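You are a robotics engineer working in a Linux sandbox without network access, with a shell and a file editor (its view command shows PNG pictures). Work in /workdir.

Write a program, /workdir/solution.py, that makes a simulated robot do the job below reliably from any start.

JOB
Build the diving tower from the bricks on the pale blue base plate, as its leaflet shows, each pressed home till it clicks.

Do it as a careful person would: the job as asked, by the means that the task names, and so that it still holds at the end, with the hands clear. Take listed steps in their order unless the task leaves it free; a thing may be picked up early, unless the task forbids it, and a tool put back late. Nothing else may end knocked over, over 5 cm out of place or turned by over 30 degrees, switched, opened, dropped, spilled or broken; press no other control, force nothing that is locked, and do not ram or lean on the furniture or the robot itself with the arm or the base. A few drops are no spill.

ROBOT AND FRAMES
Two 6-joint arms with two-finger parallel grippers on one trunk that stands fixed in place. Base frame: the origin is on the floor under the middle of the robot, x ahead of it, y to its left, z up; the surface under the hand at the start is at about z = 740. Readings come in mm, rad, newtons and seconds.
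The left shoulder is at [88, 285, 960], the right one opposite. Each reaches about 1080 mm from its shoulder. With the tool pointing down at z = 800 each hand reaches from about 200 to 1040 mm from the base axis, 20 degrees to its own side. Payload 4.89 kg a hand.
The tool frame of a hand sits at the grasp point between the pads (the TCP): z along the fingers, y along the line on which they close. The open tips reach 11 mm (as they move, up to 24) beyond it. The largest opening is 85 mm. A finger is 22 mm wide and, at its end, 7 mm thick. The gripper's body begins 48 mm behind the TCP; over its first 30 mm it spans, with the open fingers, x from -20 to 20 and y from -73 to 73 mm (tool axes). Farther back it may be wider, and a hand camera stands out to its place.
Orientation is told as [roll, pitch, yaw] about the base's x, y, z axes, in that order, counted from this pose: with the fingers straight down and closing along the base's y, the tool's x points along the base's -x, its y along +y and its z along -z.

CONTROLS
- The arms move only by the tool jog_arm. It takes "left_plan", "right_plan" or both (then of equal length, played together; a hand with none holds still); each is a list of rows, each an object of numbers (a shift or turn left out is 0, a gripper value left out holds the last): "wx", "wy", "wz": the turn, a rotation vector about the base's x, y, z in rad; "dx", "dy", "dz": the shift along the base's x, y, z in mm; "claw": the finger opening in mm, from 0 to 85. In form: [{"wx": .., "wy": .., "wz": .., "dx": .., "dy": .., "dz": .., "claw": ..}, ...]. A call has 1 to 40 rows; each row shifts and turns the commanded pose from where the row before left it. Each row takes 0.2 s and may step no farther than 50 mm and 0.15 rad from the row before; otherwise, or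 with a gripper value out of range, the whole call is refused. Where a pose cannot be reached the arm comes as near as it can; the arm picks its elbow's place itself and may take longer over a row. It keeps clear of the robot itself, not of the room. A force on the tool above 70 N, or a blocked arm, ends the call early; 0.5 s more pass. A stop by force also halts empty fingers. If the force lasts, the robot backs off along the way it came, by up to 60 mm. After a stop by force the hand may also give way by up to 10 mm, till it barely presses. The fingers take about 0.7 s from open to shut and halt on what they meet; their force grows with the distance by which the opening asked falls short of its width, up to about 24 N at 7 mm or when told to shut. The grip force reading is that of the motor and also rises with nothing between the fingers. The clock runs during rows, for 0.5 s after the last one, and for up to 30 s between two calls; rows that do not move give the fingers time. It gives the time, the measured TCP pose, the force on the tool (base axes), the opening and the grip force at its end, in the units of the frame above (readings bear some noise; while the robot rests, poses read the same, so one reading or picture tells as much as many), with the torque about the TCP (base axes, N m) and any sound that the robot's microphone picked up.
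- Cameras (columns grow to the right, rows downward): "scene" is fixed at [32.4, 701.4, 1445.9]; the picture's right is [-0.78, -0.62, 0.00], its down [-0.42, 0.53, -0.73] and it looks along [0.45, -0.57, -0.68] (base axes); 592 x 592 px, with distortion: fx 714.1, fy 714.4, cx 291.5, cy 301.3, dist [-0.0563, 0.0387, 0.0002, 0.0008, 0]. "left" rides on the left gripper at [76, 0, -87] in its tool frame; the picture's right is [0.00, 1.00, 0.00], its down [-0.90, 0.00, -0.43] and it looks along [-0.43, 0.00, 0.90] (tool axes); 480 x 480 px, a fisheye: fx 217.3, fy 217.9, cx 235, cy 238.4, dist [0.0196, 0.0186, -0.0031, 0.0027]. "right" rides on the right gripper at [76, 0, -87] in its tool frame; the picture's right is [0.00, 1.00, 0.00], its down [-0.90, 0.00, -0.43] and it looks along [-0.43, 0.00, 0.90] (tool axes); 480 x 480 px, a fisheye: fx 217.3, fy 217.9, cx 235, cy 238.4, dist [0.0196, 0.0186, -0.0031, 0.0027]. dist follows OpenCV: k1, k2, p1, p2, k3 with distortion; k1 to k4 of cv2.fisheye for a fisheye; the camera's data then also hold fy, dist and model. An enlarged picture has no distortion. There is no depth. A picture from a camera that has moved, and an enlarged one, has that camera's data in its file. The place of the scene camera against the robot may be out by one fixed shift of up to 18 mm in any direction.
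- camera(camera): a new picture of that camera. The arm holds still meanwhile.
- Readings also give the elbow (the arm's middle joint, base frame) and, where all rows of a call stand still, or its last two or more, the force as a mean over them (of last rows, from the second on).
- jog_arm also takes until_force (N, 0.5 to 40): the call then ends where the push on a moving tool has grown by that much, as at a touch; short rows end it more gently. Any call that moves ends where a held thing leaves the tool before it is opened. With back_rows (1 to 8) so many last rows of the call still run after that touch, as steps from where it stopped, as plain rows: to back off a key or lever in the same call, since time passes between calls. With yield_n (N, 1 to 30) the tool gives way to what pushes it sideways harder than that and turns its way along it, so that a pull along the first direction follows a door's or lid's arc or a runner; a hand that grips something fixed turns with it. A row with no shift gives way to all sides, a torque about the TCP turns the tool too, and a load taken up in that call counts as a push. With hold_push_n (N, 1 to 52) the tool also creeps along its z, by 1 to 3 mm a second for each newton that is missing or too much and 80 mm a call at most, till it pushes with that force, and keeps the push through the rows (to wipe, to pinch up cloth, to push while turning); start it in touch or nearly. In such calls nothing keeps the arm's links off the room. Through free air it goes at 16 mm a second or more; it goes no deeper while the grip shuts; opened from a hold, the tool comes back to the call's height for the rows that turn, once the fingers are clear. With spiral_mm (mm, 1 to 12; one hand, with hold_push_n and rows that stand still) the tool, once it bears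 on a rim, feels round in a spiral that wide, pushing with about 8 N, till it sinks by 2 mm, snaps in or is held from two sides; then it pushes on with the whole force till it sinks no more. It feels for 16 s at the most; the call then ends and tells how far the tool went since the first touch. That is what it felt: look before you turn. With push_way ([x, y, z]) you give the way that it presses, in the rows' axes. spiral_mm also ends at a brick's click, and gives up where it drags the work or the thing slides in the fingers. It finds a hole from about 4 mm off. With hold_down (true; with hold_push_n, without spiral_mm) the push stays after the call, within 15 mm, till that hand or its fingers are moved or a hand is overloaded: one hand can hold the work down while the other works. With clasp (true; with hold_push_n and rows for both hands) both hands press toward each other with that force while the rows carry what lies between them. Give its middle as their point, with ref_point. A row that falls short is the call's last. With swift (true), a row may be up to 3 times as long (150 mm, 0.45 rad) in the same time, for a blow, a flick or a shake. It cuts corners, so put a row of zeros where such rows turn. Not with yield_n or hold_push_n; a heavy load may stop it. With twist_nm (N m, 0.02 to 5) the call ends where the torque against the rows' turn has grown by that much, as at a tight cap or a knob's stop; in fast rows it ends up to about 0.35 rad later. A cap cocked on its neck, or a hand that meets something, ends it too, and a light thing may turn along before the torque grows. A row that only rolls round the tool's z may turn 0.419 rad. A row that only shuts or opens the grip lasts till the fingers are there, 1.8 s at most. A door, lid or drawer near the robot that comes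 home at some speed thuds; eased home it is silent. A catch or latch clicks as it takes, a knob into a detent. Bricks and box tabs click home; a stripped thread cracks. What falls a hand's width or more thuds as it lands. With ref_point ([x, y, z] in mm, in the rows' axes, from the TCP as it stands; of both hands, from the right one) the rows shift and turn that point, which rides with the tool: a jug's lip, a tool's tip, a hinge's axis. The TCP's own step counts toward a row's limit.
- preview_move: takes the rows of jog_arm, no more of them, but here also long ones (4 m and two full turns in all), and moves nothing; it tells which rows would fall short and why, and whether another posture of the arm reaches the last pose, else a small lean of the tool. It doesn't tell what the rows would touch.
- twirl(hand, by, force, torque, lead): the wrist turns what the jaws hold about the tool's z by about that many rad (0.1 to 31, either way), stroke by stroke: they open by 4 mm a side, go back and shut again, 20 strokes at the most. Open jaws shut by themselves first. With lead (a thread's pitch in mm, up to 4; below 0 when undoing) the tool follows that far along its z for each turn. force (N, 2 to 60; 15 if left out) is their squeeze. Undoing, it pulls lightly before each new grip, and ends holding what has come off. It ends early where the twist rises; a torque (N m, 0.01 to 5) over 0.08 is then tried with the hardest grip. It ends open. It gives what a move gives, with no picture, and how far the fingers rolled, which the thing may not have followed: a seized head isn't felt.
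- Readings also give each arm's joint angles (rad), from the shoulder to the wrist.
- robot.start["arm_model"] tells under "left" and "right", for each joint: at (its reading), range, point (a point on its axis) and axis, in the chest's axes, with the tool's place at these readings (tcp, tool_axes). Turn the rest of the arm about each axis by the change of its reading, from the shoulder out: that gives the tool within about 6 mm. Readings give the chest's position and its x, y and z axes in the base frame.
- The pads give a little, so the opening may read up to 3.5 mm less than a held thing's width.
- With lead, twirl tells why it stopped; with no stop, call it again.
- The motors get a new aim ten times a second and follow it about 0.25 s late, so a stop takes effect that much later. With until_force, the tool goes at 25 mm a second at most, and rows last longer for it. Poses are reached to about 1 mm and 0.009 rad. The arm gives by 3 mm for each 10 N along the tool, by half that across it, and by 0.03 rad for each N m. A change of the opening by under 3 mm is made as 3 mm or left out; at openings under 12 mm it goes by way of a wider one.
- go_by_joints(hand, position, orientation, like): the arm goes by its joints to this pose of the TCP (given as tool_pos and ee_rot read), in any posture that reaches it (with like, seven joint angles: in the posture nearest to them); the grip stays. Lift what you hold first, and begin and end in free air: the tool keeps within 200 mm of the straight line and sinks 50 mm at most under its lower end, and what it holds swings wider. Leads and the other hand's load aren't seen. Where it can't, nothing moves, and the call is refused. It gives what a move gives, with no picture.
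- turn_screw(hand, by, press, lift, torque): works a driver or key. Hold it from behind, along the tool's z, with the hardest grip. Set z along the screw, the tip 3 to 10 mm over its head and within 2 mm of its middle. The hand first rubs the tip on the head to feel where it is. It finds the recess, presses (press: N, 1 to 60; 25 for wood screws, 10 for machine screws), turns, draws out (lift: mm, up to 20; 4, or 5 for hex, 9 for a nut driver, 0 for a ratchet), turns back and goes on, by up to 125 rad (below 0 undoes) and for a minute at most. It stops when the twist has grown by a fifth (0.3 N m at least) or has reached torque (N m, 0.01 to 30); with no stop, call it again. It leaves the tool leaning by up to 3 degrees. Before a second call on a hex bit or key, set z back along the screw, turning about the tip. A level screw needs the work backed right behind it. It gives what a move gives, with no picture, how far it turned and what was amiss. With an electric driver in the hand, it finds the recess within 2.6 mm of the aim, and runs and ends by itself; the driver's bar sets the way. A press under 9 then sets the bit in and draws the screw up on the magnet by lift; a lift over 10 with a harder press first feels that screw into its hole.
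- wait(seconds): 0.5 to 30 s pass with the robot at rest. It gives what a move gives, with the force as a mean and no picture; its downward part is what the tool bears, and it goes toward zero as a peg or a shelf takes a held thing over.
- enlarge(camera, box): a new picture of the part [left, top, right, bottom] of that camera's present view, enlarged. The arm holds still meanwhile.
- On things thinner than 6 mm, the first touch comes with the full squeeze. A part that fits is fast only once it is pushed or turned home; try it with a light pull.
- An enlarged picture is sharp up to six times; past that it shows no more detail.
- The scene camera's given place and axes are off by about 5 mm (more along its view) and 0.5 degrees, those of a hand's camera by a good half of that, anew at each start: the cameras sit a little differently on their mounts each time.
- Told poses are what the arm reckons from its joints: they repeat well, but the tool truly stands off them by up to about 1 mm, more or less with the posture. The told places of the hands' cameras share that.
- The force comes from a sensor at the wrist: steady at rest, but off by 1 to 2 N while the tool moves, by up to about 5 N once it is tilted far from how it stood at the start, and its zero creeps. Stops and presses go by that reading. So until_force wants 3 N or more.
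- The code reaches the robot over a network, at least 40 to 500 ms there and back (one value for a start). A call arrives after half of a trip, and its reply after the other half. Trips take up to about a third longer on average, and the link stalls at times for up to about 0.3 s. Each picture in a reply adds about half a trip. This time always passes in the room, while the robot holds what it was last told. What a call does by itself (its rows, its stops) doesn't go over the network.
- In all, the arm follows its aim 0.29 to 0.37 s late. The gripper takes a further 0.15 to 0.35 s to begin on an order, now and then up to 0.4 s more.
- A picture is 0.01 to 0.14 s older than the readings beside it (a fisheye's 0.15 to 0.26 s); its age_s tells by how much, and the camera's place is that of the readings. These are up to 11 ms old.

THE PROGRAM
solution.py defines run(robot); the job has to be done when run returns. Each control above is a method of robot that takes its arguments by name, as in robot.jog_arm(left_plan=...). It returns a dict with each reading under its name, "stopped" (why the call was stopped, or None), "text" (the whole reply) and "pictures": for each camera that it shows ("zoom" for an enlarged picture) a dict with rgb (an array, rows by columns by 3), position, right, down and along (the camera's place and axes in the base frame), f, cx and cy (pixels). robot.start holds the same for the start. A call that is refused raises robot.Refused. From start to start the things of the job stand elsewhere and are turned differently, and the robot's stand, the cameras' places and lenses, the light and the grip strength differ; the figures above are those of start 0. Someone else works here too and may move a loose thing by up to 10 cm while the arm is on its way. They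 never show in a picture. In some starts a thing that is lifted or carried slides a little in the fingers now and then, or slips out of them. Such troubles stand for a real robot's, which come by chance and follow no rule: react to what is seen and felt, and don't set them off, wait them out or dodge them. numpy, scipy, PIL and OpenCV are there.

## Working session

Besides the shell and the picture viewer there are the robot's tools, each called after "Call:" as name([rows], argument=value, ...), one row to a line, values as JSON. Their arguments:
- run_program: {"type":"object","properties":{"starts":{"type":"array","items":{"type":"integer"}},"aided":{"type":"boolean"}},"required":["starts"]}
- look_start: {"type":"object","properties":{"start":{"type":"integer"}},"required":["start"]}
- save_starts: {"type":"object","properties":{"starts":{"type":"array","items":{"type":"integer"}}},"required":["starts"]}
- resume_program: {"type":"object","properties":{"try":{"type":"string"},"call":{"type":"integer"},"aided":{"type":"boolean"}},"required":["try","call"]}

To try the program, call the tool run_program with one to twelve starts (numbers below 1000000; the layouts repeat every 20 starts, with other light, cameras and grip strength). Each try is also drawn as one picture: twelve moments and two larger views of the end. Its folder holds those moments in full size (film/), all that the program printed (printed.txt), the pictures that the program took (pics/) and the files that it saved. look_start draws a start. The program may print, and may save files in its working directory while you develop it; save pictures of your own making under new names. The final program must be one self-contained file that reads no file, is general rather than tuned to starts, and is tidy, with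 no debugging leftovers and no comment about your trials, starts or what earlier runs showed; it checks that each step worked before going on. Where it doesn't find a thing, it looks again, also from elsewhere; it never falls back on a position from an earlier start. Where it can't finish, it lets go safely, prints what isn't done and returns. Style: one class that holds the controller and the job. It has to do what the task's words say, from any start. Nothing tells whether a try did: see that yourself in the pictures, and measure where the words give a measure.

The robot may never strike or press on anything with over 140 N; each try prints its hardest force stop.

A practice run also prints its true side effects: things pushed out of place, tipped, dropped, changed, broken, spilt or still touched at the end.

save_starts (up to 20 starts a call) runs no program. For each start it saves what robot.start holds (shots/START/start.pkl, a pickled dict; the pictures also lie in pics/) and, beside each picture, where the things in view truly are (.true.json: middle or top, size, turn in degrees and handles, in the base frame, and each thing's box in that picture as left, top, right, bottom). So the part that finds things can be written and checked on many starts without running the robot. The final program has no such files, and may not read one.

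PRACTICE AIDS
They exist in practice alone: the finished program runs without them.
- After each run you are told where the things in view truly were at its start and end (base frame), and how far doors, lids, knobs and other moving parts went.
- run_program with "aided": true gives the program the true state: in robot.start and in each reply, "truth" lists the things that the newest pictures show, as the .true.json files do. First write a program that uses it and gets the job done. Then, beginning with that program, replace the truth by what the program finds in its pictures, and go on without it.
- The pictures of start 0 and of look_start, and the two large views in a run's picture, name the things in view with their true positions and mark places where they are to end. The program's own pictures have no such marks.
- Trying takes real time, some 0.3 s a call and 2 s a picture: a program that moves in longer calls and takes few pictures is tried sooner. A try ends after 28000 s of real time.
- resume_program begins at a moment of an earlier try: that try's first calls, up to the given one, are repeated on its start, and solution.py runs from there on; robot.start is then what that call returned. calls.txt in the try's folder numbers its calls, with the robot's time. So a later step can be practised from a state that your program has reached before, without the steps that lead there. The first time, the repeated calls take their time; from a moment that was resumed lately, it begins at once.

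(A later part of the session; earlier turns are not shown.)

```bash
cd /workdir && ls -la . dev && ls runs | tail -30 && wc -l dev/part1.py dev/part2.py dev/dbg.py
```

```text
.:
total 88
drwxr-xr-x  7 agent agent  4096 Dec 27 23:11 .
drwxr-xr-x 22 root  root   4096 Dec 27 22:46 ..
drwxr-xr-x  2 agent agent  4096 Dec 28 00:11 dev
drwxr-xr-x  2 agent agent  4096 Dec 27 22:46 pics
drwxr-xr-x 35 agent agent  4096 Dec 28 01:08 runs
drwxr-xr-x 22 agent agent  4096 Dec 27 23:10 shots
-rw-r--r--  1 agent agent 60869 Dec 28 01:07 solution.py
drwxr-xr-x  3 agent agent  4096 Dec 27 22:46 start0

dev:
total 18788
drwxr-xr-x 2 agent agent    4096 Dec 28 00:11 .
drwxr-xr-x 7 agent agent    4096 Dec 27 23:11 ..
-rw-r--r-- 1 agent agent    3287 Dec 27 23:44 calib.pkl
-rw-r--r-- 1 agent agent    3654 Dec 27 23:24 collect.py
-rw-r--r-- 1 agent agent     142 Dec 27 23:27 data.py
-rw-r--r-- 1 agent agent    4304 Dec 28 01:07 dbg.py
-rw-r--r-- 1 agent agent    1329 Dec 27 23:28 geo.py
-rw-r--r-- 1 agent agent 5356648 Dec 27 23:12 leaf.png
-rw-r--r-- 1 agent agent    1630 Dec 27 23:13 lib0.py
-rw-r--r-- 1 agent agent 2691863 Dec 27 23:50 m.png
-rwxr-xr-x 1 agent agent     252 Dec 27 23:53 mk.sh
-rw-r--r-- 1 agent agent     627 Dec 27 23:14 mont.py
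-rw-r--r-- 1 agent agent   25633 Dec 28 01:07 part1.py
-rw-r--r-- 1 agent agent   30932 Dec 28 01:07 part2.py
-rw-r--r-- 1 agent agent    2365 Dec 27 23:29 ring.py
-rw-r--r-- 1 agent agent 3334811 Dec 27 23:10 scenes0.png
-rw-r--r-- 1 agent agent 3200250 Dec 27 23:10 scenes12.png
-rw-r--r-- 1 agent agent 1072060 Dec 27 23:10 scenes18.png
-rw-r--r-- 1 agent agent 3344014 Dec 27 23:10 scenes6.png
-rw-r--r-- 1 agent agent   56565 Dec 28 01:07 sol.py
-rw-r--r-- 1 agent agent     621 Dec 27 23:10 summ.py
-rw-r--r-- 1 agent agent    1851 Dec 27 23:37 t1.py
-rw-r--r-- 1 agent agent     551 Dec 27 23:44 t2.py
-rw-r--r-- 1 agent agent    1383 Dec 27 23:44 t3.py
-rw-r--r-- 1 agent agent     872 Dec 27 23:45 t4.py
-rw-r--r-- 1 agent agent    1631 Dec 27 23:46 t5.py
-rw-r--r-- 1 agent agent     625 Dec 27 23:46 t6.py
-rw-r--r-- 1 agent agent    1269 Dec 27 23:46 t7.py
-rw-r--r-- 1 agent agent     713 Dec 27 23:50 t8.py
-rw-r--r-- 1 agent agent    1338 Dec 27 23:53 t9.py
-rw-r--r-- 1 agent agent     256 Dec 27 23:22 truth.py
-rw-r--r-- 1 agent agent    5569 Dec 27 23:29 vis.py
-rw-r--r-- 1 agent agent    1117 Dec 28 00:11 x_spiral.py
005_start13
006_start18
007_start20
007_start21
007_start22
007_start23
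007_start24
007_start25
007_start26
007_start27
007_start28
007_start29
008_start2
009_start20
009_start21
010_start22
010_start23
010_start24
010_start25
011_start20
012_start22
012_start23
012_start24
012_start25
012_start26
012_start27
012_start28
012_start29
012_start30
012_start31
  540 dev/part1.py
  568 dev/part2.py
   74 dev/dbg.py
 1182 total
```

```bash
cd /workdir && cat dev/part1.py
```

```text
"""Builds the diving tower on the pale blue base plate, in the order of its leaflet.

Pieces are found by their studs and measured by fitting their edges in the hand cameras'
pictures. Each one is aligned with its seat by sight, pressed till it clicks and checked.

Lengths are in mm, angles in rad, poses are 4 x 4 matrices. A piece's frame sits in the middle
of its underside, with z up and x along its length (down the slope of a sloped brick). A hand's
frame sits at the TCP, with y along the line of closing and z from the fingers to the wrist.
"""
import re
from collections import Counter
from functools import lru_cache
from itertools import product
from types import SimpleNamespace as Record

import cv2
import numpy as np
from scipy.optimize import least_squares
from scipy.sparse.csgraph import connected_components
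from scipy.spatial import ConvexHull, cKDTree
from scipy.spatial.transform import Rotation

PITCH, BRICK, PLATE, STUD, SLOPE_LIP, PLAY = 16.0, 19.2, 6.4, 4.2, 7.0, 0.25
STUD_RIMS = (2.9, 4.63)
TABLE = 740.0

# Studs along, studs across, height of the body.
SHAPES = {
    "base plate": (10, 6, PLATE),
    "2x6 plate": (6, 2, PLATE),
    "2x3 plate": (3, 2, PLATE),
    "2x4 brick": (4, 2, BRICK),
    "2x2 brick": (2, 2, BRICK),
    "slope": (2, 2, BRICK),
}

# The leaflet's steps: colour, shape, first column and first row in its view from above,
# height over the base plate, and how many of the piece's columns have studs under them.
STEPS = (
    ("white", "2x4 brick", 0, 0, 0, 4),
    ("red", "2x4 brick", 0, 0, BRICK, 4),
    ("white", "2x4 brick", 0, 0, 2 * BRICK, 4),
    ("yellow", "2x6 plate", 0, 0, 3 * BRICK, 4),
    ("red", "slope", 0, 0, 3 * BRICK + PLATE, 2),
    ("red", "2x4 brick", 0, 4, 0, 4),
    ("yellow", "2x6 plate", 0, 4, BRICK, 4),
    ("orange", "2x3 plate", 7, 4, 0, 3),
    ("green", "2x2 brick", 8, 0, 0, 2),
    ("green", "slope", 8, 0, BRICK, 2),
)
HUES = {"red": 2, "orange": 18, "yellow": 36, "green": 130, "blue": 205}

# The arms: the side each stands on, the wrist's distance from the TCP and its offset from the
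# arm's plane, its range from the arm's base, how far the hand may turn, and N per mm of give.
SIDES = {"left": 1, "right": -1}
WRIST, WRIST_OFFSET, NEAR, FAR, TWIST, STIFFNESS = 242.0, 134.0, 305.0, 900.0, 2.8, 2.8


# ---------------------------------------------------------------- geometry

def frame(shift=(0, 0, 0), turn=(0, 0, 0)):
    pose = np.eye(4)
    pose[:3, :3] = Rotation.from_rotvec(turn).as_matrix()
    pose[:3, 3] = shift
    return pose


def spin(angle):
    return frame(turn=(0, 0, angle))


def apply(pose, points):
    return np.asarray(points, float) @ pose[:3, :3].T + pose[:3, 3]


def inverse(pose):
    return np.linalg.inv(pose)


def norm(vectors):
    return np.linalg.norm(vectors, axis=-1)


def turn_between(start, end):
    return Rotation.from_matrix(end[:3, :3] @ start[:3, :3].T).as_rotvec()


def tilt_of(pose):
    return np.arccos(np.clip(pose[2, 2], -1, 1))


def heading(pose):
    return np.arctan2(pose[1, 0] - pose[0, 1], pose[0, 0] + pose[1, 1])


def lifted(pose, height):
    return frame((0, 0, height)) @ pose


def backed(pose, way):
    return pose @ frame((0, 0, way))


def apart(model, first, second, axes=3):
    """How far a model's corners lie apart at two poses."""
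    return norm((apply(first, model.corners) - apply(second, model.corners))[:, :axes]).max()


def wrap(angle):
    return (angle + np.pi) % (2 * np.pi) - np.pi


def prism(profile, axis, half, spacing):
    """A convex profile, drawn out by +-half along an axis: its planes and points on its edges."""
    corners = np.array([np.insert(np.array(p, float), axis, s * half) for s in (-1, 1) for p in profile])
    planes = np.unique(ConvexHull(corners).equations.round(6) + 0.0, axis=0)
    n = len(profile)
    ends = [(s + i, s + (i + 1) % n) for s in (0, n) for i in range(n)] + [(i, n + i) for i in range(n)]
    edges = []
    for a, b in corners[np.array(ends)]:
        count = int(np.ceil(norm(b - a) / spacing))
        faces = planes[np.argsort(abs(planes @ np.append((a + b) / 2, 1)))[:2], :3]
        edges += [np.r_[a + (b - a) * (k + 0.5) / count, (b - a) / norm(b - a), faces.ravel()] for k in range(count)]
    return Record(planes=planes, edges=np.array(edges), corners=corners)


def rectangle(left, right, bottom, top):
    return [(left, bottom), (right, bottom), (right, top), (left, top)]


def moved_edges(pose, edges):
    """Rows of point, tangent and the two face normals, carried into another frame."""
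    rows = (edges.reshape(-1, 4, 3) @ pose[:3, :3].T).reshape(-1, 12)
    rows[:, :3] += pose[:3, 3]
    return rows


def moved_planes(pose, solids):
    return [planes @ inverse(pose) for planes in solids]


def distance(points, solids):
    """About how far each point lies outside the nearest of some convex solids."""
    return np.min([(points @ p[:, :3].T + p[:, 3]).max(1) for p in solids] + [np.full(len(points), 1e3)], axis=0)


def hidden(points, eye, solids):
    """Which points have one of the solids between them and the eye."""
    rays = eye - points
    blocked = np.zeros(len(points), bool)
    for planes in solids:
        rate = rays @ planes[:, :3].T + 1e-9
        cross = -(points @ planes[:, :3].T + planes[:, 3] + 0.3) / rate
        blocked |= np.where(rate < 0, cross, 0).max(1).clip(0) < np.where(rate > 0, cross, 1).min(1).clip(None, 1)
    return blocked


@lru_cache(None)
def piece_model(shape):
    along, across, height = SHAPES[shape]
    a, b = along * PITCH / 2 - PLAY, across * PITCH / 2 - PLAY
    profile = rectangle(-a, a, 0, height)
    if shape == "slope":
        profile[2:3] = [(a, SLOPE_LIP), (0, height)]
    body = prism(profile, 1, b, 1.5 if along < 10 else 2.5)
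    grid = np.array(list(product(range(1 if shape == "slope" else along), range(across))))
    studs = np.c_[(grid - [(along - 1) / 2, (across - 1) / 2]) * PITCH, np.full(len(grid), height + STUD)]
    angles = np.linspace(0, 2 * np.pi, 16 if along < 10 else 10, endpoint=False)
    rims = [np.r_[stud + [r * np.cos(t), r * np.sin(t), 0], -np.sin(t), np.cos(t), 0, 0, 0, 1, 0, 0, 1]
            for stud in studs for r in STUD_RIMS for t in angles]
    low, high = studs.min(0) - STUD_RIMS[1], studs.max(0) + STUD_RIMS[1]
    crown = prism(rectangle(low[0], high[0], height, height + STUD), 1, high[1], 4)
    return Record(edges=np.vstack([body.edges, rims]), body=[body.planes], grid=grid, studs=studs,
                  corners=body.corners, size=np.array([2 * a, 2 * b, height]), centre=np.array([0, 0, height / 2]),
                  solids=[body.planes, crown.planes], skin=np.vstack([body.edges[::2, :3], crown.edges[:, :3]]))


def seat(index):
    """Where the piece of a step belongs, in the base plate's frame. Slopes fall toward column 0."""
    _, shape, column, row, level, _ = STEPS[index]
    along, across, _ = SHAPES[shape]
    return frame(((column + along / 2 - 5) * PITCH, (3 - row - across / 2) * PITCH, PLATE + level), (0, 0, np.pi))


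@lru_cache(None)
def tower_model(count):
    """The base plate with the pieces of the first so many steps on it."""
    parts = [(np.eye(4), piece_model("base plate"))] + [(seat(i), piece_model(STEPS[i][1])) for i in range(count)]
    body = [p for pose, part in parts for p in moved_planes(pose, part.body)]
    studs = np.vstack([apply(pose, part.studs) for pose, part in parts])
    return Record(edges=np.vstack([moved_edges(pose, part.edges) for pose, part in parts]), body=body,
                  studs=studs[distance(studs, body) > 1], centre=np.array([0, 0, PLATE]),
                  solids=[p for pose, part in parts for p in moved_planes(pose, part.solids)],
                  skin=np.vstack([apply(pose, part.skin) for pose, part in parts]))


def tip_reach(width):
    """How far the fingertips reach beyond the TCP at an opening."""
    return np.sqrt(57 ** 2 - (width / 2 - 5.7) ** 2) - 32.8


@lru_cache(None)
def gripper_model(width):
    y, z = width / 2, -tip_reach(width)
    elbow = (min(62 + width / 5.5, 74), 66 + width / 4)
    fingers = [(rectangle(y, y + 7, z, z + 39), 11), (rectangle(y + 7, y + 14, z + 6.5, z + 45), 7.5),
               ([(y + 2, z + 40), (y + 28, z + 45), (y + 33, z + 50), elbow, (elbow[0] - 5, elbow[1] + 9), (9, 85)], 13),
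               ([(y, z + 42), (y + 13, z + 46), (22, 85), (7, 80)], 19)]
    parts = [prism([(side * a, b) for a, b in profile], 0, half, 5) for profile, half in fingers for side in (-1, 1)]
    parts += [prism(rectangle(-15, 15, 48, 100), 1, 38, 10), prism(rectangle(-38, 55, 85, 250), 1, 38, 15),
              prism(rectangle(-100, -67, 85, 120), 1, 13, 8)]
    return Record(solids=[p.planes for p in parts], sight=[p.planes for p in parts[:-2]],
                  skin=np.vstack([p.edges[:, :3] for p in parts]), tips=np.vstack([p.corners for p in parts[:2]]))


@lru_cache(None)
def pad_model():
    """The outline of the open fingers' pads, as the hand's camera sees it."""
    pads = [prism(rectangle(side * 42.55, side * 49.5, -9.5, 26), 0, 9.5, 1) for side in (-1, 1)]
    edges = np.vstack([pad.edges for pad in pads])
    x, y, z = edges[:, :3].T
    outline = (z < -9.4) | (z < 24) & (abs(y) < 43) & (x > 0)
    return Record(edges=edges[outline], body=[pad.planes for pad in pads], studs=(), centre=np.zeros(3))


@lru_cache(None)
def leaflet_model():
    """The room to be kept free for the leaflet, which leans back from its foot."""
    block = prism([(0, 0), (400, 0), (400, 290), (140, 290)], 1, 900, 2000)
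    return Record(solids=[block.planes], skin=block.corners)


@lru_cache(None)
def grips(shape):
    """The ways to hold a piece: the hand's pose in the piece's frame, and what speaks against it."""
    length, breadth, height = piece_model(shape).size
    tips = 4.5 if shape == "slope" else 8.0 if height > PLATE else 1.8
    room = int(length / 2 - 10) // 4
    options = []
    for quarter, shift, lean in product(range(4), range(-4 * room, 4 * room + 1, 4), (0, -0.2, 0.2, -0.38, 0.38)):
        if quarter % 2 == 0 or (shift == 0 and length < 70 and shape != "slope"):
            width = length if quarter % 2 else breadth
            pose = frame((shift, 0, tips + 11 * abs(np.sin(lean)))) @ spin(quarter * np.pi / 2) @ frame(turn=(0, lean, 0))
            options.append(Record(pose=backed(pose, tip_reach(width)), width=width, cost=50 * abs(lean) + 5 * (width > breadth)))
    return options


def symmetries(shape):
    count = {"slope": 1, "2x2 brick": 4}.get(shape, 2)
    return [spin(2 * np.pi * k / count) for k in range(count)]


def bearing_point(index):
    """The middle of the part of a step's piece that has studs under it, in its seat's frame."""
    return np.array([(SHAPES[STEPS[index][1]][0] - STEPS[index][5]) * PITCH / 2, 0, 0])


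def cheapest(options, surcharge):
    """The option of the lowest finite cost. The surcharge is slow to reckon, so it is asked only where it matters."""
    best = None
    for option in sorted(options, key=lambda option: option.cost):
        if not option.cost < (best.cost if best else np.inf):
            break
        option.cost += surcharge(option)
        if option.cost < (best.cost if best else np.inf):
            best = option
    return best


def crowding(gap):
    """What speaks against a narrow gap."""
    return 3 * max(0, 5 - gap) + 0.3 * max(0, 12 - gap) if gap > 0.3 else np.inf


def clearance(model, pose, obstacles):
    """The narrowest gap between a model at a pose and obstacles, given as (model, pose) pairs."""
    gap = 50.0
    for other, place in obstacles:
        if norm(place[:2, 3] - pose[:2, 3]) < 130 + abs(other.skin[:, :2]).max():
            into = inverse(place) @ pose
            gap = min(gap, distance(apply(into, model.skin), other.solids).min(),
                      distance(apply(inverse(into), other.skin), model.solids).min())
    return gap


# ---------------------------------------------------------------- vision

def camera_pose(picture):
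    pose = np.eye(4)
    pose[:3] = np.column_stack([picture[key] for key in ("right", "down", "along", "position")])
    return pose


def project(lens, camera, points):
    """The pixels at which a camera sees points."""
    seen = (points - camera[:3, 3]) @ camera[:3, :3]
    if lens.get("model") == "fisheye":
        radius = norm(seen[..., :2]) + 1e-9
        angle = np.arctan2(radius, seen[..., 2])
        scale = angle * (1 + sum(k * angle ** (2 * i + 2) for i, k in enumerate(lens["dist"]))) / radius
    else:
        scale = 1 / np.maximum(seen[..., 2], 1e-3)
    return seen[..., :2] * scale[..., None] * [lens["f"], lens.get("fy", lens["f"])] + [lens["cx"], lens["cy"]]


def gradients(rgb, blur):
    logged = np.log(cv2.GaussianBlur(rgb.astype(np.float32), (0, 0), blur) + 25)
    return cv2.Sobel(logged, -1, 1, 0, scale=1 / 8), cv2.Sobel(logged, -1, 0, 1, scale=1 / 8)


def make_view(picture, camera, blockers=()):
    """A picture made ready for measuring; blockers are the solids that may stand in the way."""
    gx, gy = gradients(picture["rgb"], 1.0)
    return Record(rgb=picture["rgb"], gx=gx, gy=gy, noise=float(np.median(norm(gx[::4, ::4]))), f=picture["f"],
                  camera=camera, eye=camera[:3, 3], blockers=list(blockers),
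                  pixels=lambda points: project(picture, camera, points))


def in_picture(view, points):
    pixels = view.pixels(points)
    return ((pixels > 3) & (pixels < np.array(view.rgb.shape[1::-1]) - 4)).all(-1)


def visible_edges(view, model, pose, blockers):
    eye = apply(inverse(pose), view.eye)
    rays = eye - model.edges[:, :3]
    rays /= norm(rays)[:, None]
    facing = np.maximum((rays * model.edges[:, 6:9]).sum(1), (rays * model.edges[:, 9:]).sum(1)) > 0.05
    keep = facing & in_picture(view, apply(pose, model.edges[:, :3]))
    edges, rays = model.edges[keep], rays[keep]
    if len(model.studs):
        tree = cKDTree(model.studs * [1, 1, 2])
        off_rim = tree.query(edges[:, :3] * [1, 1, 2])[0] > 4.7
        for step in (2, 4, 6):
            keep = ~off_rim | (tree.query((edges[:, :3] + step * rays + [0, 0, 1]) * [1, 1, 2])[0] > 5.6)
            edges, rays, off_rim = edges[keep], rays[keep], off_rim[keep]
    return edges[~hidden(edges[:, :3], eye, model.body + moved_planes(inverse(pose), view.blockers + list(blockers)))]


def find_edges(view, edges, reach):
    """For each model edge point: its normal in the picture, the way to the real edge, and that edge's quality."""
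    pixels = view.pixels(edges[:, :3])
    along = view.pixels(edges[:, :3] + 0.1 * edges[:, 3:6]) - pixels
    along /= norm(along)[:, None] + 1e-12
    normal = along[:, ::-1] * [-1, 1]
    span = int(np.ceil(2.5 * reach)) + 2
    offsets = np.arange(-span, span + 1.0)
    samples = (pixels[:, None] + offsets[:, None] * normal[:, None]).astype(np.float32)
    gx, gy = (cv2.remap(g, samples, None, cv2.INTER_LINEAR) for g in (view.gx, view.gy))
    across, aslant = (((gx * d[:, None, :1] + gy * d[:, None, 1:]) ** 2).sum(-1) for d in (normal, along))
    strength = np.sqrt(across)
    quality = (across - 2 * aslant).clip(0) / (across + (2.5 * view.noise) ** 2 + 1e-12)
    peak = (strength[:, 1:-1] >= strength[:, :-2]) & (strength[:, 1:-1] > strength[:, 2:])
    merit = peak * (quality * np.sqrt(strength) * np.exp(-0.5 * (offsets / reach) ** 2))[:, 1:-1]
    row, best = np.arange(len(edges)), merit.argmax(1) + 1
    before, at, after = strength[row, best - 1], strength[row, best], strength[row, best + 1]
    way = offsets[best] + (0.5 * (before - after) / np.minimum(before - 2 * at + after, -1e-9)).clip(-0.5, 0.5)
    return pixels, normal, way, quality[row, best] * (merit[row, best - 1] > 0)


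def fit(view, model, pose, reaches=(2, 1.5, 1.2, 1, 0.7, 0.5, 0.4, 0.3), slack=(20, 20, 20, 0.3, 0.3, 0.5), blockers=()):
    """Draws a pose onto the edges in a view. The score is the share of the model's edges that are found.

    reaches: how far to search in each round; slack: how far the pose may be off, along and about the base's axes.
    """
    first, stiffness, score = pose, 1 / np.array(slack) ** 2, 0.0
    for number, reach in enumerate(reaches):
        if number % 3 == 0:
            seen = visible_edges(view, model, pose, blockers)
        centre = apply(pose, model.centre)
        depth = (centre - view.eye) @ view.camera[:3, 2]
        if len(seen) < 30 or depth < 40:
            return Record(pose=pose, score=0.0)
        scale = view.f / depth
        spread = max(reach * scale, 1.0)
        edges = moved_edges(pose, seen)
        pixels, normal, way, quality = find_edges(view, edges, 1.5 * spread)
        by_shift = np.column_stack([((view.pixels(edges[:, :3] + 0.1 * e) - pixels) * normal).sum(1) * 10 for e in np.eye(3)])
        jacobian = np.c_[by_shift, np.cross(edges[:, :3] - centre, by_shift)]
        strayed = np.r_[centre - apply(first, model.centre), turn_between(first, pose)]
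        change = np.zeros(6)
        for width in (1, 0.7, 0.5, 0.5):
            weighted = jacobian.T * quality / (1 + ((way - jacobian @ change) / (width * spread)) ** 2) ** 2 / (3 * spread) ** 2
            change = np.linalg.solve(weighted @ jacobian + np.diag(stiffness), weighted @ way - stiffness * strayed)
        pose = frame(centre + change[:3], change[3:]) @ frame(-centre) @ pose
        score = np.mean(quality * np.exp(-0.5 * ((way - jacobian @ change) / max(0.3 * scale, 0.8)) ** 2))
    return Record(pose=pose, score=float(score))


def best_fit(view, model, guesses, enough=1.0, **options):
    best = Record(pose=None, score=-1.0)
    for guess in guesses:
        best = max(best, fit(view, model, guess, **options), key=lambda found: found.score)
        if best.score >= enough:
            break
    return best


def stud_peaks(view, height):
    """Where the view shows the rings of studs, as points on a level plane."""
    cell = 0.6
    rows, columns = view.rgb.shape[:2]
    middle = view.pixels(view.eye + view.camera[:3, 2])
    rays = np.array([[*(np.array(c) - middle) / view.f, 1] for c in product((0, columns), (0, rows))]) @ view.camera[:3, :3].T
    ground = rays[:, :2] * ((view.eye[2] - height) / np.maximum(-rays[:, 2:], 0.05))
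    low, high = view.eye[:2] + ground.min(0).clip(-450, 450), view.eye[:2] + ground.max(0).clip(-450, 450)
    xs, ys = np.arange(low[0], high[0] + 20, cell), np.arange(low[1], high[1] + 20, cell)
    plane = np.stack(np.broadcast_arrays(xs[:, None], ys[None], height), -1)
    top = cv2.remap(view.rgb, view.pixels(plane).astype(np.float32), None, cv2.INTER_LINEAR, borderMode=cv2.BORDER_REPLICATE)
    gx, gy = gradients(top, 0.7)
    xx, yy, xy = (cv2.GaussianBlur(a.sum(-1), (0, 0), 0.7) for a in (gx * gx, gy * gy, gx * gy))
    y, x = np.mgrid[-9:10, -9:10] * cell
    radius, angle = np.hypot(x, y), 2 * np.arctan2(y, x)
    ring = ((radius > 2.3) & (radius < 5)) / np.maximum(radius, 1)
    ring /= ring.sum()
    total = xx + yy + 0.02 ** 2
    response = cv2.filter2D((xx - yy) / total, -1, ring * np.cos(angle)) + cv2.filter2D(2 * xy / total, -1, ring * np.sin(angle))
    peaks = (response == cv2.dilate(response, np.ones((15, 15)))) & (response > 0.42)
    points, strength = plane[peaks], response[peaks]
    keep = in_picture(view, points) & ~hidden(points, view.eye, view.blockers)
    points, strength = points[keep], strength[keep]
    span = norm(points[:, None] - points[None])
    echo = (strength[None] > strength[:, None]) & (span < 10) | (strength[None] > strength[:, None] + 0.12) & (span < 13.5)
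    return points[~echo.any(1)]


def stud_groups(view, height, known=()):
    """Studs that stand next to each other, with their places on a common grid; large groups first."""
    points = stud_peaks(view, height)
    if len(known):
        rays = known - view.eye
        points = points[cKDTree(view.eye + rays * (height - view.eye[2]) / rays[:, 2:]).query(points)[0] > 4]
    steps = points[None, :, :2] - points[:, None, :2]
    linked = (norm(steps) > 10) & (norm(steps) < 19.5)
    labels = connected_components(linked)[1] if len(points) else np.array([])
    groups = []
    for label in set(labels):
        members = np.flatnonzero(labels == label)
        if len(members) < 2:
            continue
        links = steps[members][linked[members]]
        angle = np.angle(np.exp(4j * np.arctan2(links[:, 1], links[:, 0])).sum()) / 4
        local = steps @ spin(angle)[:2, :2]
        square = linked & (abs(local).min(-1) < 0.4 * abs(local).max(-1))
        queue = [members[square[members].sum(1).argmax()]]
        cells = {queue[0]: np.zeros(2, int)}
        for i in queue:
            for j in np.flatnonzero(square[i]):
                if j not in cells:
                    cells[j] = cells[i] + np.rint(local[i, j] / norm(local[i, j])).astype(int)
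                    queue.append(j)
        if len(queue) > 1:
            groups.append(Record(points=points[queue], cells=np.array([cells[i] for i in queue]), angle=angle))
    return sorted(groups, key=lambda group: -len(group.points))


def pose_from_studs(view, studs, points, angle):
    """The pose that puts a model's studs where they are seen, for a piece that lies about level on the table."""
    def placed(v):
        return frame(v[:3], (v[3], v[4], 0)) @ spin(v[5])

    def misfit(v):
        seen = view.pixels(apply(placed(v), studs)) - view.pixels(points)
        return np.r_[seen.ravel() * norm(points[0] - view.eye) / view.f / 0.5, (v[2] - TABLE - 4) / 4, v[3:5] / 0.15]

    start = points.mean(0) - apply(spin(angle), studs.mean(0))
    return placed(least_squares(misfit, np.r_[start[:2], TABLE + 4, 0, 0, angle], loss="soft_l1", max_nfev=12).x)


def placings(view, group, shape, turns, limit):
    """Poses at which a shape's studs cover most of a group's, with the share that they cover."""
    model, options = piece_model(shape), []
    for turn in range(turns):
        cells = np.rint(group.cells @ spin(turn * np.pi / 2)[:2, :2]).astype(int)
        size = model.grid.max(0)
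        for corner in product(*(range(cells[:, k].min() - size[k], cells[:, k].max() + 1) for k in (0, 1))):
            inside = ((cells >= corner) & (cells <= size + corner)).all(1)
            if inside.sum() >= max(2, 0.5 * len(cells), min(0.5 * len(model.grid), 8)):
                options.append((inside, model.studs[(cells[inside] - corner) @ [size[1] + 1, 1]], turn))
    options.sort(key=lambda option: -option[0].sum())
    return [(pose_from_studs(view, studs, group.points[inside], group.angle + turn * np.pi / 2), inside.mean())
            for inside, studs, turn in options[:limit] if inside.sum() >= options[0][0].sum() - 1]


def colour_of(view, model, pose):
    """The colour of a piece, judged by its most vivid part, since glare washes out the rest."""
    mask = np.zeros(view.rgb.shape[:2], np.uint8)
    top = model.corners[model.corners[:, 2] > 1] * [0.85, 0.85, 1]
    cv2.fillConvexPoly(mask, cv2.convexHull(view.pixels(apply(pose, top)).clip(-2e3, 2e3).astype(np.int32)), 1)
    samples = cv2.blur(view.rgb, (3, 3))[mask > 0][None]
    if samples.size < 60:
        return None
    hsv = cv2.cvtColor(samples, cv2.COLOR_RGB2HSV)[0].astype(float)
    vivid = hsv[:, 1] >= np.percentile(hsv[:, 1], 70)
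    hue, saturation, _ = cv2.cvtColor(np.median(samples[0][vivid], axis=0).astype(np.float32)[None, None] / 255, cv2.COLOR_RGB2HSV)[0, 0]
    name = min(HUES, key=lambda key: abs(wrap(np.radians(hue - HUES[key]))))
    return name if saturation > (0.2 if name in ("green", "blue") else 0.4) else "white"


def rocked(pose, model, angle):
    """A pose, and the same pose tipped to each side about the studs."""
    pivot = model.studs.mean(0)
    turns = ((0, 0, 0), (0, angle, 0), (0, -angle, 0), (angle, 0, 0), (-angle, 0, 0))
    return [pose @ frame(pivot, turn) @ frame(-pivot) for turn in turns]


def recognise(view, group):
    """The piece that a group of studs belongs to, or None."""
    best, merit = None, 0.0
    for shape in list(SHAPES)[1:]:
        model = piece_model(shape)
        for guess, share in placings(view, group, shape, 4 if shape == "slope" else 2, 4):
            found = best_fit(view, model, rocked(guess, model, 0.2), enough=0.7)
            colour = colour_of(view, model, found.pose)
            wanted = any(step[:2] == (colour, shape) for step in STEPS)
            if wanted and found.score > 0.45 and found.score * (1 + share) > merit:
                best, merit = Record(colour=colour, shape=shape, pose=found.pose, score=found.score), found.score * (1 + share)
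    return best


def climb_grid(view, model, found, **options):
    """Makes sure that a fit isn't off by whole studs."""
    while True:
        shifts = ((PITCH, 0, 0), (-PITCH, 0, 0), (0, PITCH, 0), (0, -PITCH, 0))
        other = best_fit(view, model, [found.pose @ frame(shift) for shift in shifts], reaches=(1, 0.7, 0.5, 0.3), **options)
        if other.score < found.score + 0.01:
            return found
        found = other


def find_plate(view, count):
    """The base plate with so many pieces on it, wherever it stands in a view."""
    model, best = tower_model(count), Record(pose=None, score=0.0)
    for group in stud_groups(view, TABLE + 18)[:2]:
        guesses = [pose for pose, _ in placings(view, group, "base plate", 2, 6)] if len(group.points) > 12 else []
        for turn in (0, np.pi) if guesses and count else (0,) if guesses else ():
            found = climb_grid(view, model, best_fit(view, model, [pose @ spin(turn) for pose in guesses]))
            if found.score > best.score and colour_of(view, piece_model("base plate"), found.pose) == "blue":
                best = found
    return best
```

```bash
cd /workdir && sed -n 1,300p dev/part2.py
```

```text
# ---------------------------------------------------------------- controller and job

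class TowerBuilder:
    """Works with one arm at a time. What goes wrong on the way raises RuntimeError and is tried anew."""

    def __init__(self, robot):
        start = robot.start
        self.robot, self.readings = robot, dict(start)
        self.base = {hand: np.add(start["arm_model"][hand]["point"][0], start["chest position"])[:2] for hand in SIDES}
        self.mount = {hand: inverse(self.pose(hand)) @ camera_pose(start["pictures"][hand]) for hand in SIDES}
        self.mount_score = dict.fromkeys(SIDES, 0.0)
        self.hand, self.parked = "left", set()
        self.plate, self.built = None, 0
        self.loose, self.held, self.offered, self.lost_at = [], None, None, None
        self.clicked, self.setbacks = False, []

    # ---- moving

    def pose(self, hand=None):
        hand = hand or self.hand
        return frame(self.readings[f"{hand}_tool_pos"], Rotation.from_euler("xyz", self.readings[f"{hand}_ee_rot"]).as_rotvec())

    def width(self):
        return float(np.clip(self.readings[f"{self.hand}_width"], 0, 85))

    def load(self):
        return self.readings[f"{self.hand}_wrist_force"][2]

    def jog(self, rows, **options):
        """Plays rows and tells why they stopped early, if they did."""
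        stopped = None
        while rows and not stopped:
            reply = self.robot.jog_arm(**{f"{self.hand}_plan": rows[:40]}, **options)
            self.readings.update(reply)
            rows, stopped = rows[40:], reply["stopped"]
            for sound in re.findall("click|pop", str(reply.get("heard"))):
                self.clicked = sound == "click"
        if self.held and "left the tool" in str(stopped):
            self.readings.update(self.robot.wait(seconds=1))
        if self.held and self.width() < 8:
            piece, self.held, self.lost_at = self.held, None, self.pose()[:3, 3]
            raise RuntimeError(f"the {piece.colour} {piece.shape} slipped out of the fingers")
        return stopped

    def set_opening(self, width):
        self.jog([{"claw": float(np.clip(width, 0, 85))}])

    def rows_through(self, goals, pace):
        rows, last = [], self.pose()
        for goal in goals:
            change = np.r_[goal[:3, 3] - last[:3, 3], turn_between(last, goal)]
            count = int(max(norm(change[:3]) / pace, norm(change[3:]) / 0.003 / pace)) + 1
            rows += [dict(zip(("dx", "dy", "dz", "wx", "wy", "wz"), (change / count).tolist())) for _ in range(count)]
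            last = goal
        return rows

    def move(self, *goals, claw=None, pace=48):
        """Goes straight from pose to pose through free air, and comes to rest."""
        rows = self.rows_through(goals, pace) + [{"dz": 0.0}]
        if claw is not None and abs(claw - self.width()) > 2:
            rows[0]["claw"] = float(min(claw, 85))
        stopped = self.jog(rows)
        if stopped:
            raise RuntimeError(f"the {self.hand} arm was stopped: {stopped}")

    def feel(self, *goals, pace=5):
        """Goes slowly from pose to pose till the hand meets something; tells how far it stayed short."""
        self.jog(self.rows_through(goals, pace) + [{"dz": 0.0}], until_force=4.5)
        return norm(self.pose()[:3, 3] - goals[-1][:3, 3])

    def wrist(self, hand, pose):
        """The wrist's distance from the arm's base, the arm's bearing, and the hand's turn against it."""
        way = apply(pose, (0, 0, WRIST))[:2] - self.base[hand]
        bearing = np.arctan2(way[1], way[0]) + SIDES[hand] * np.arcsin(min(WRIST_OFFSET / norm(way), 1))
        return norm(way), bearing, wrap(heading(pose) - bearing)

    def strain(self, hand, pose):
        """What speaks against a pose for an arm."""
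        radius, _, twist = self.wrist(hand, pose)
        if not NEAR < radius < FAR or abs(twist) > TWIST or tilt_of(pose) > 0.75:
            return np.inf
        return max(0, radius - 760, 380 - radius) / 15 + 3 * max(0, abs(twist) - 1.8)

    def in_range(self, pose, farthest=FAR):
        """The pose, shifted into the range of the arm at work."""
        way = apply(pose, (0, 0, WRIST))[:2] - self.base[self.hand]
        return frame(np.r_[way * (np.clip(norm(way), NEAR, farthest) / norm(way) - 1), 0]) @ pose

    def route(self, goal, level):
        """Poses that lead from over the hand to over the goal, no lower than a level, within the wrist's turn."""
        ends = np.array([np.r_[pose[:2, 3], max(pose[2, 3], level), turn_between(spin(heading(pose)), pose),
                               self.wrist(self.hand, pose)[2]] for pose in (self.pose(), goal)])
        change = ends[1] - ends[0]
        count = int(max(norm(change[:3]) / 36, (norm(change[3:]) + norm(change[:2]) / 500) / 0.13)) + 2
        poses = [self.in_range(frame(v[:3], v[3:6])) for v in np.linspace(*ends, count)]
        return [pose @ spin(self.wrist(self.hand, pose)[1] + twist) for pose, twist in zip(poses, np.linspace(*ends[:, 6], count))]

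    def obstacles(self, pose, without=None):
        """What stands about. The leaflet is taken to begin just behind the board, or behind the place worked at."""
        things = [(piece_model(piece.shape), piece.pose) for piece in self.loose if piece is not without]
        if self.plate is not None:
            things += [(piece_model(STEPS[i][1]), self.plate @ seat(i)) for i in range(self.built)]
            things.append((leaflet_model(), frame((max(self.plate[0, 3] + 170, pose[0, 3] + 28), self.plate[1, 3], TABLE))))
        return things

    def gap(self, pose, width, obstacles):
        """The narrowest gap round the hand and what it holds."""
        gap = clearance(gripper_model(round(width)), pose, obstacles)
        return min(gap, clearance(piece_model(self.held.shape), pose @ self.held.pose, obstacles)) if self.held else gap

    def travel(self, goal, claw=None):
        """Goes up, across as low as is safe, and down to the goal. Fingers that hold something stay shut."""
        claw = None if self.held else claw
        width = max(self.width(), claw or 0)
        obstacles = self.obstacles(max(self.pose(), goal, key=lambda pose: pose[0, 3]))
        route = self.route(goal, TABLE + 75)
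        needs = np.array([next((h for h in range(0, 240, 12) if self.gap(lifted(pose, h), width, obstacles) > 14), 240) for pose in route])
        steps_away = abs(np.arange(len(route))[:, None] - np.arange(len(route)))
        route = [lifted(pose, h) for pose, h in zip(route, (needs - 20 * (steps_away - 2).clip(0)).max(1))]
        if route[0][2, 3] > self.pose()[2, 3] + 2:
            self.move(route[0], pace=35)
        self.move(*route[1:], claw=claw)
        for _ in range(2):
            if norm(self.pose()[:3, 3] - goal[:3, 3]) > 3:
                self.move(goal, pace=25)
        if norm(self.pose()[:3, 3] - goal[:3, 3]) > 6:
            raise RuntimeError(f"the {self.hand} arm fell short of a pose")

    def park(self, hand):
        if hand not in self.parked:
            self.hand = hand
            self.travel(frame((self.base[hand][0] + 420, self.base[hand][1], TABLE + 560)), 85)
            self.parked.add(hand)

    def use(self, hand):
        """Sets an arm to work, with the other one out of its way."""
        self.park("left" if hand == "right" else "right")
        self.parked.discard(hand)
        self.hand = hand

    # ---- seeing

    def look(self, centre, radius):
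        """An enlarged view of a place from the hand's camera."""
        hand, lens = self.pose(), self.robot.start["pictures"][self.hand]
        camera = hand @ self.mount[self.hand]
        ring = [(radius * np.cos(t), radius * np.sin(t), 0) for t in np.arange(8) * np.pi / 4]
        pixels = project(lens, camera, np.add(centre, ring))
        size = np.array(lens["rgb"].shape[1::-1])
        half = np.clip(np.ptp(pixels, axis=0).max() / 2, 25, 150)
        middle = np.clip((pixels.min(0) + pixels.max(0)) / 2, half, size - half)
        box = [int(v) for v in (*(middle - half), *(middle + half))]
        picture = self.robot.enlarge(camera=self.hand, box=box)["pictures"]["zoom"]
        return make_view(picture, camera, moved_planes(hand, gripper_model(round(self.width())).sight))

    def calibrate(self):
        """Finds where the camera truly sits on the hand, from its view of the open fingers."""
        if self.mount_score[self.hand] > 0.8 or self.width() < 83:
            return
        hand = self.pose()
        view = self.look(apply(hand, (0, 0, 5)), 62)
        view.blockers = []
        found = best_fit(view, pad_model(), [hand @ frame(shift) for shift in product((-6, 0, 6), repeat=3)],
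                         reaches=(3, 2, 1.5, 1, 0.7, 0.5, 0.4, 0.3), slack=(8, 8, 8, 1e-3, 1e-3, 1e-3))
        if found.score > max(self.mount_score[self.hand], 0.5):
            self.mount[self.hand] = inverse(found.pose) @ hand @ self.mount[self.hand]
            self.mount_score[self.hand] = found.score

    def note(self, piece):
        """Enters a piece into the list of loose ones, in place of whatever was thought to lie there."""
        def covers(other):
            return norm(apply(other.pose, piece_model(other.shape).centre) - apply(piece.pose, piece_model(piece.shape).centre)) < 22

        if not any(covers(Record(shape=STEPS[i][1], pose=self.plate @ seat(i))) for i in range(self.built)):
            self.loose = [other for other in self.loose if not covers(other)] + [piece]

    def accounted_for(self, point):
        return any(norm(apply(piece.pose, piece_model(piece.shape).studs)[:, :2] - point[:2]).min() < 9 for piece in self.loose)

    def scan(self, centre, radius):
        """Looks over an area and takes a closer look at all studs in it that aren't accounted for."""
        built_on = apply(self.plate, tower_model(self.built).studs)
        for group in stud_groups(self.look(centre, radius), TABLE + 22, built_on):
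            spot = group.points.mean(0)
            if np.mean([self.accounted_for(point) for point in group.points]) > 0.7 or spot[0] > self.plate[0, 3] + 340:
                continue
            view = self.look(spot, 45 + norm(group.points - spot).max() / 2)
            near = [other for other in stud_groups(view, TABLE + 22, built_on) if norm(other.points - spot).min() < 20]
            piece = recognise(view, near[0] if near else group)
            if piece:
                self.note(piece)

    def overlook(self, x, y, turn=0.0, height=290):
        """Brings the nearer arm's camera high over a place; an arm that holds a piece stays at work."""
        if not self.held:
            self.use("left" if y >= 0 else "right")
        self.travel(self.in_range(frame((x, y, TABLE + height), (0, 0, turn)), 780), 85)
        self.calibrate()

    def search_plate(self):
        """Finds the base plate, first near where it was or in front of the robot."""
        x, y = (520, 40) if self.plate is None else self.plate[:2, 3]
        for dx, dy in ((0, 0), (180, 0), (0, 200), (0, -200), (180, 200), (180, -200), (-160, 100), (-160, -100)):
            self.overlook(x + dx + 20, y + dy)
            for ahead in (0, 110, -110):
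                found = find_plate(self.look((x + dx + ahead, y + dy, TABLE + 15), 170), self.built)
                if found.score > 0.3:
                    found = find_plate(self.look(found.pose[:3, 3], 105), self.built)
                if found.score > 0.55:
                    self.plate = found.pose
                    return
        raise RuntimeError("the base plate isn't to be seen")

    def missing(self):
        """The colours and shapes that are still needed and not known to lie anywhere."""
        return Counter(step[:2] for step in STEPS[self.built:]) - Counter((piece.colour, piece.shape) for piece in self.loose)

    def survey(self):
        """Looks over the table round the base plate, from one place after another, till all pieces are found."""
        x, y = self.plate[:2, 3]
        for dx, turn, lanes in ((20, 0, (130, 400, -130, -400)), (70, 0.4, (-520, -260, 0, 260, 520)), (-40, -0.4, (400, 130, -130, -400))):
            for dy in lanes:
                if not self.missing():
                    return
                self.overlook(x + dx, y + dy, turn, 260)
                for ahead in (-110, 125):
                    self.scan((x + ahead, y + dy, TABLE + 15), 165)

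    def measure(self, piece, pose):
        """The piece's pose, if it is seen about where it is thought to be."""
        model = piece_model(piece.shape)
        view = self.look(apply(pose, model.centre), model.size[0] / 2 + 18)
        found = best_fit(view, model, rocked(pose, model, 0.15), enough=0.68)
        if found.score < 0.6:
            shifted = [pose @ frame(shift) for shift in product((-7, 0, 7), (-7, 0, 7), (-5, 0, 5))]
            found = best_fit(view, model, [found.pose] + rocked(pose, model, 0.4) + shifted, enough=0.68)
        if found.score < 0.45 or norm(turn_between(pose, found.pose)) > 0.8:
            return None
        if apart(model, found.pose, pose) > 2 and colour_of(view, model, found.pose) == "blue":
            return None
        return climb_grid(view, model, found).pose if found.score < 0.68 else found.pose

    def track(self, piece):
        """Looks whether a loose piece still lies where it did, and tells how far it has moved."""
        before, pose = piece.pose, self.measure(piece, piece.pose)
        if pose is None:
            self.loose, self.lost_at = [other for other in self.loose if other is not piece], before[:3, 3]
            raise RuntimeError(f"the {piece.colour} {piece.shape} isn't where it was last seen")
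        piece.pose = pose
        return apart(piece_model(piece.shape), before, pose)

    def search_near(self, place):
        self.travel(self.in_range(frame((*place[:2], TABLE + 240)), 800), 85)
        for dx, dy in ((0, 0), (-70, -80), (-70, 80), (70, -80), (70, 80)):
            if self.missing():
                self.scan((place[0] + dx, place[1] + dy, TABLE + 15), 125)

    def track_held(self):
        """Measures how the piece sits between the fingers. One that isn't seen to sit well is laid down again."""
        hand = self.pose()
        pose = self.measure(self.held, hand @ self.held.pose)
        if pose is not None:
            self.held.pose = inverse(hand) @ pose
        if pose is None or abs(self.width() - self.held.width) > 3.5:
            self.held.doubts += 1
            raise RuntimeError(f"the {self.held.colour} {self.held.shape} isn't seen to sit well in the hand")

    def track_tower(self, cover=None, thorough=False):
        """Measures the base plate and what is built on it; cover is a piece's shape and pose that hide some of it."""
        model = tower_model(self.built)
        view = self.look(apply(self.plate, seat(min(self.built, len(STEPS) - 1))[:3, 3] * (0.6, 0.6, 0.5)), 85)
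        options = dict(slack=(10, 10, 4, 0.015, 0.015, 0.2), blockers=moved_planes(cover[1], piece_model(cover[0]).solids) if cover else ())
        found = fit(view, model, self.plate, **options)
        if thorough or found.score < 0.6:
            shifts = product((-5, 0, 5), (-5, 0, 5), (0,))
            found = best_fit(view, model, [found.pose] + [self.plate @ frame(shift) for shift in shifts], enough=0.65, **options)
            found = climb_grid(view, model, found, **options)
        if found.score < 0.45:
            self.search_plate()
            raise RuntimeError("the base plate wasn't where it was last seen")
        self.plate = found.pose

    # ---- planning

    def best_setting(self, hand, grip, width, index, obstacles):
        """The best way round to put a piece on its seat, held with the hand at a pose in the piece's frame."""
        options = []
        for turn in symmetries(STEPS[index][1]):
            pose = self.plate @ seat(index) @ turn @ grip
            off_centre = norm(apply(turn @ grip, (0, 0, -tip_reach(width)))[:2] - bearing_point(index)[:2])
            options.append(Record(turn=turn, pose=pose, cost=self.strain(hand, pose) + 0.5 * off_centre))
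        gripper = gripper_model(round(width + 4))
        return cheapest(options, lambda option: crowding(min(clearance(gripper, lifted(option.pose, height), obstacles) for height in (0, 20)))
                        if obstacles else 0)

    def choose_end(self):
        """The base plate is the same from both ends; the tower goes to the one that suits the arms."""
        def cost(plate):
```

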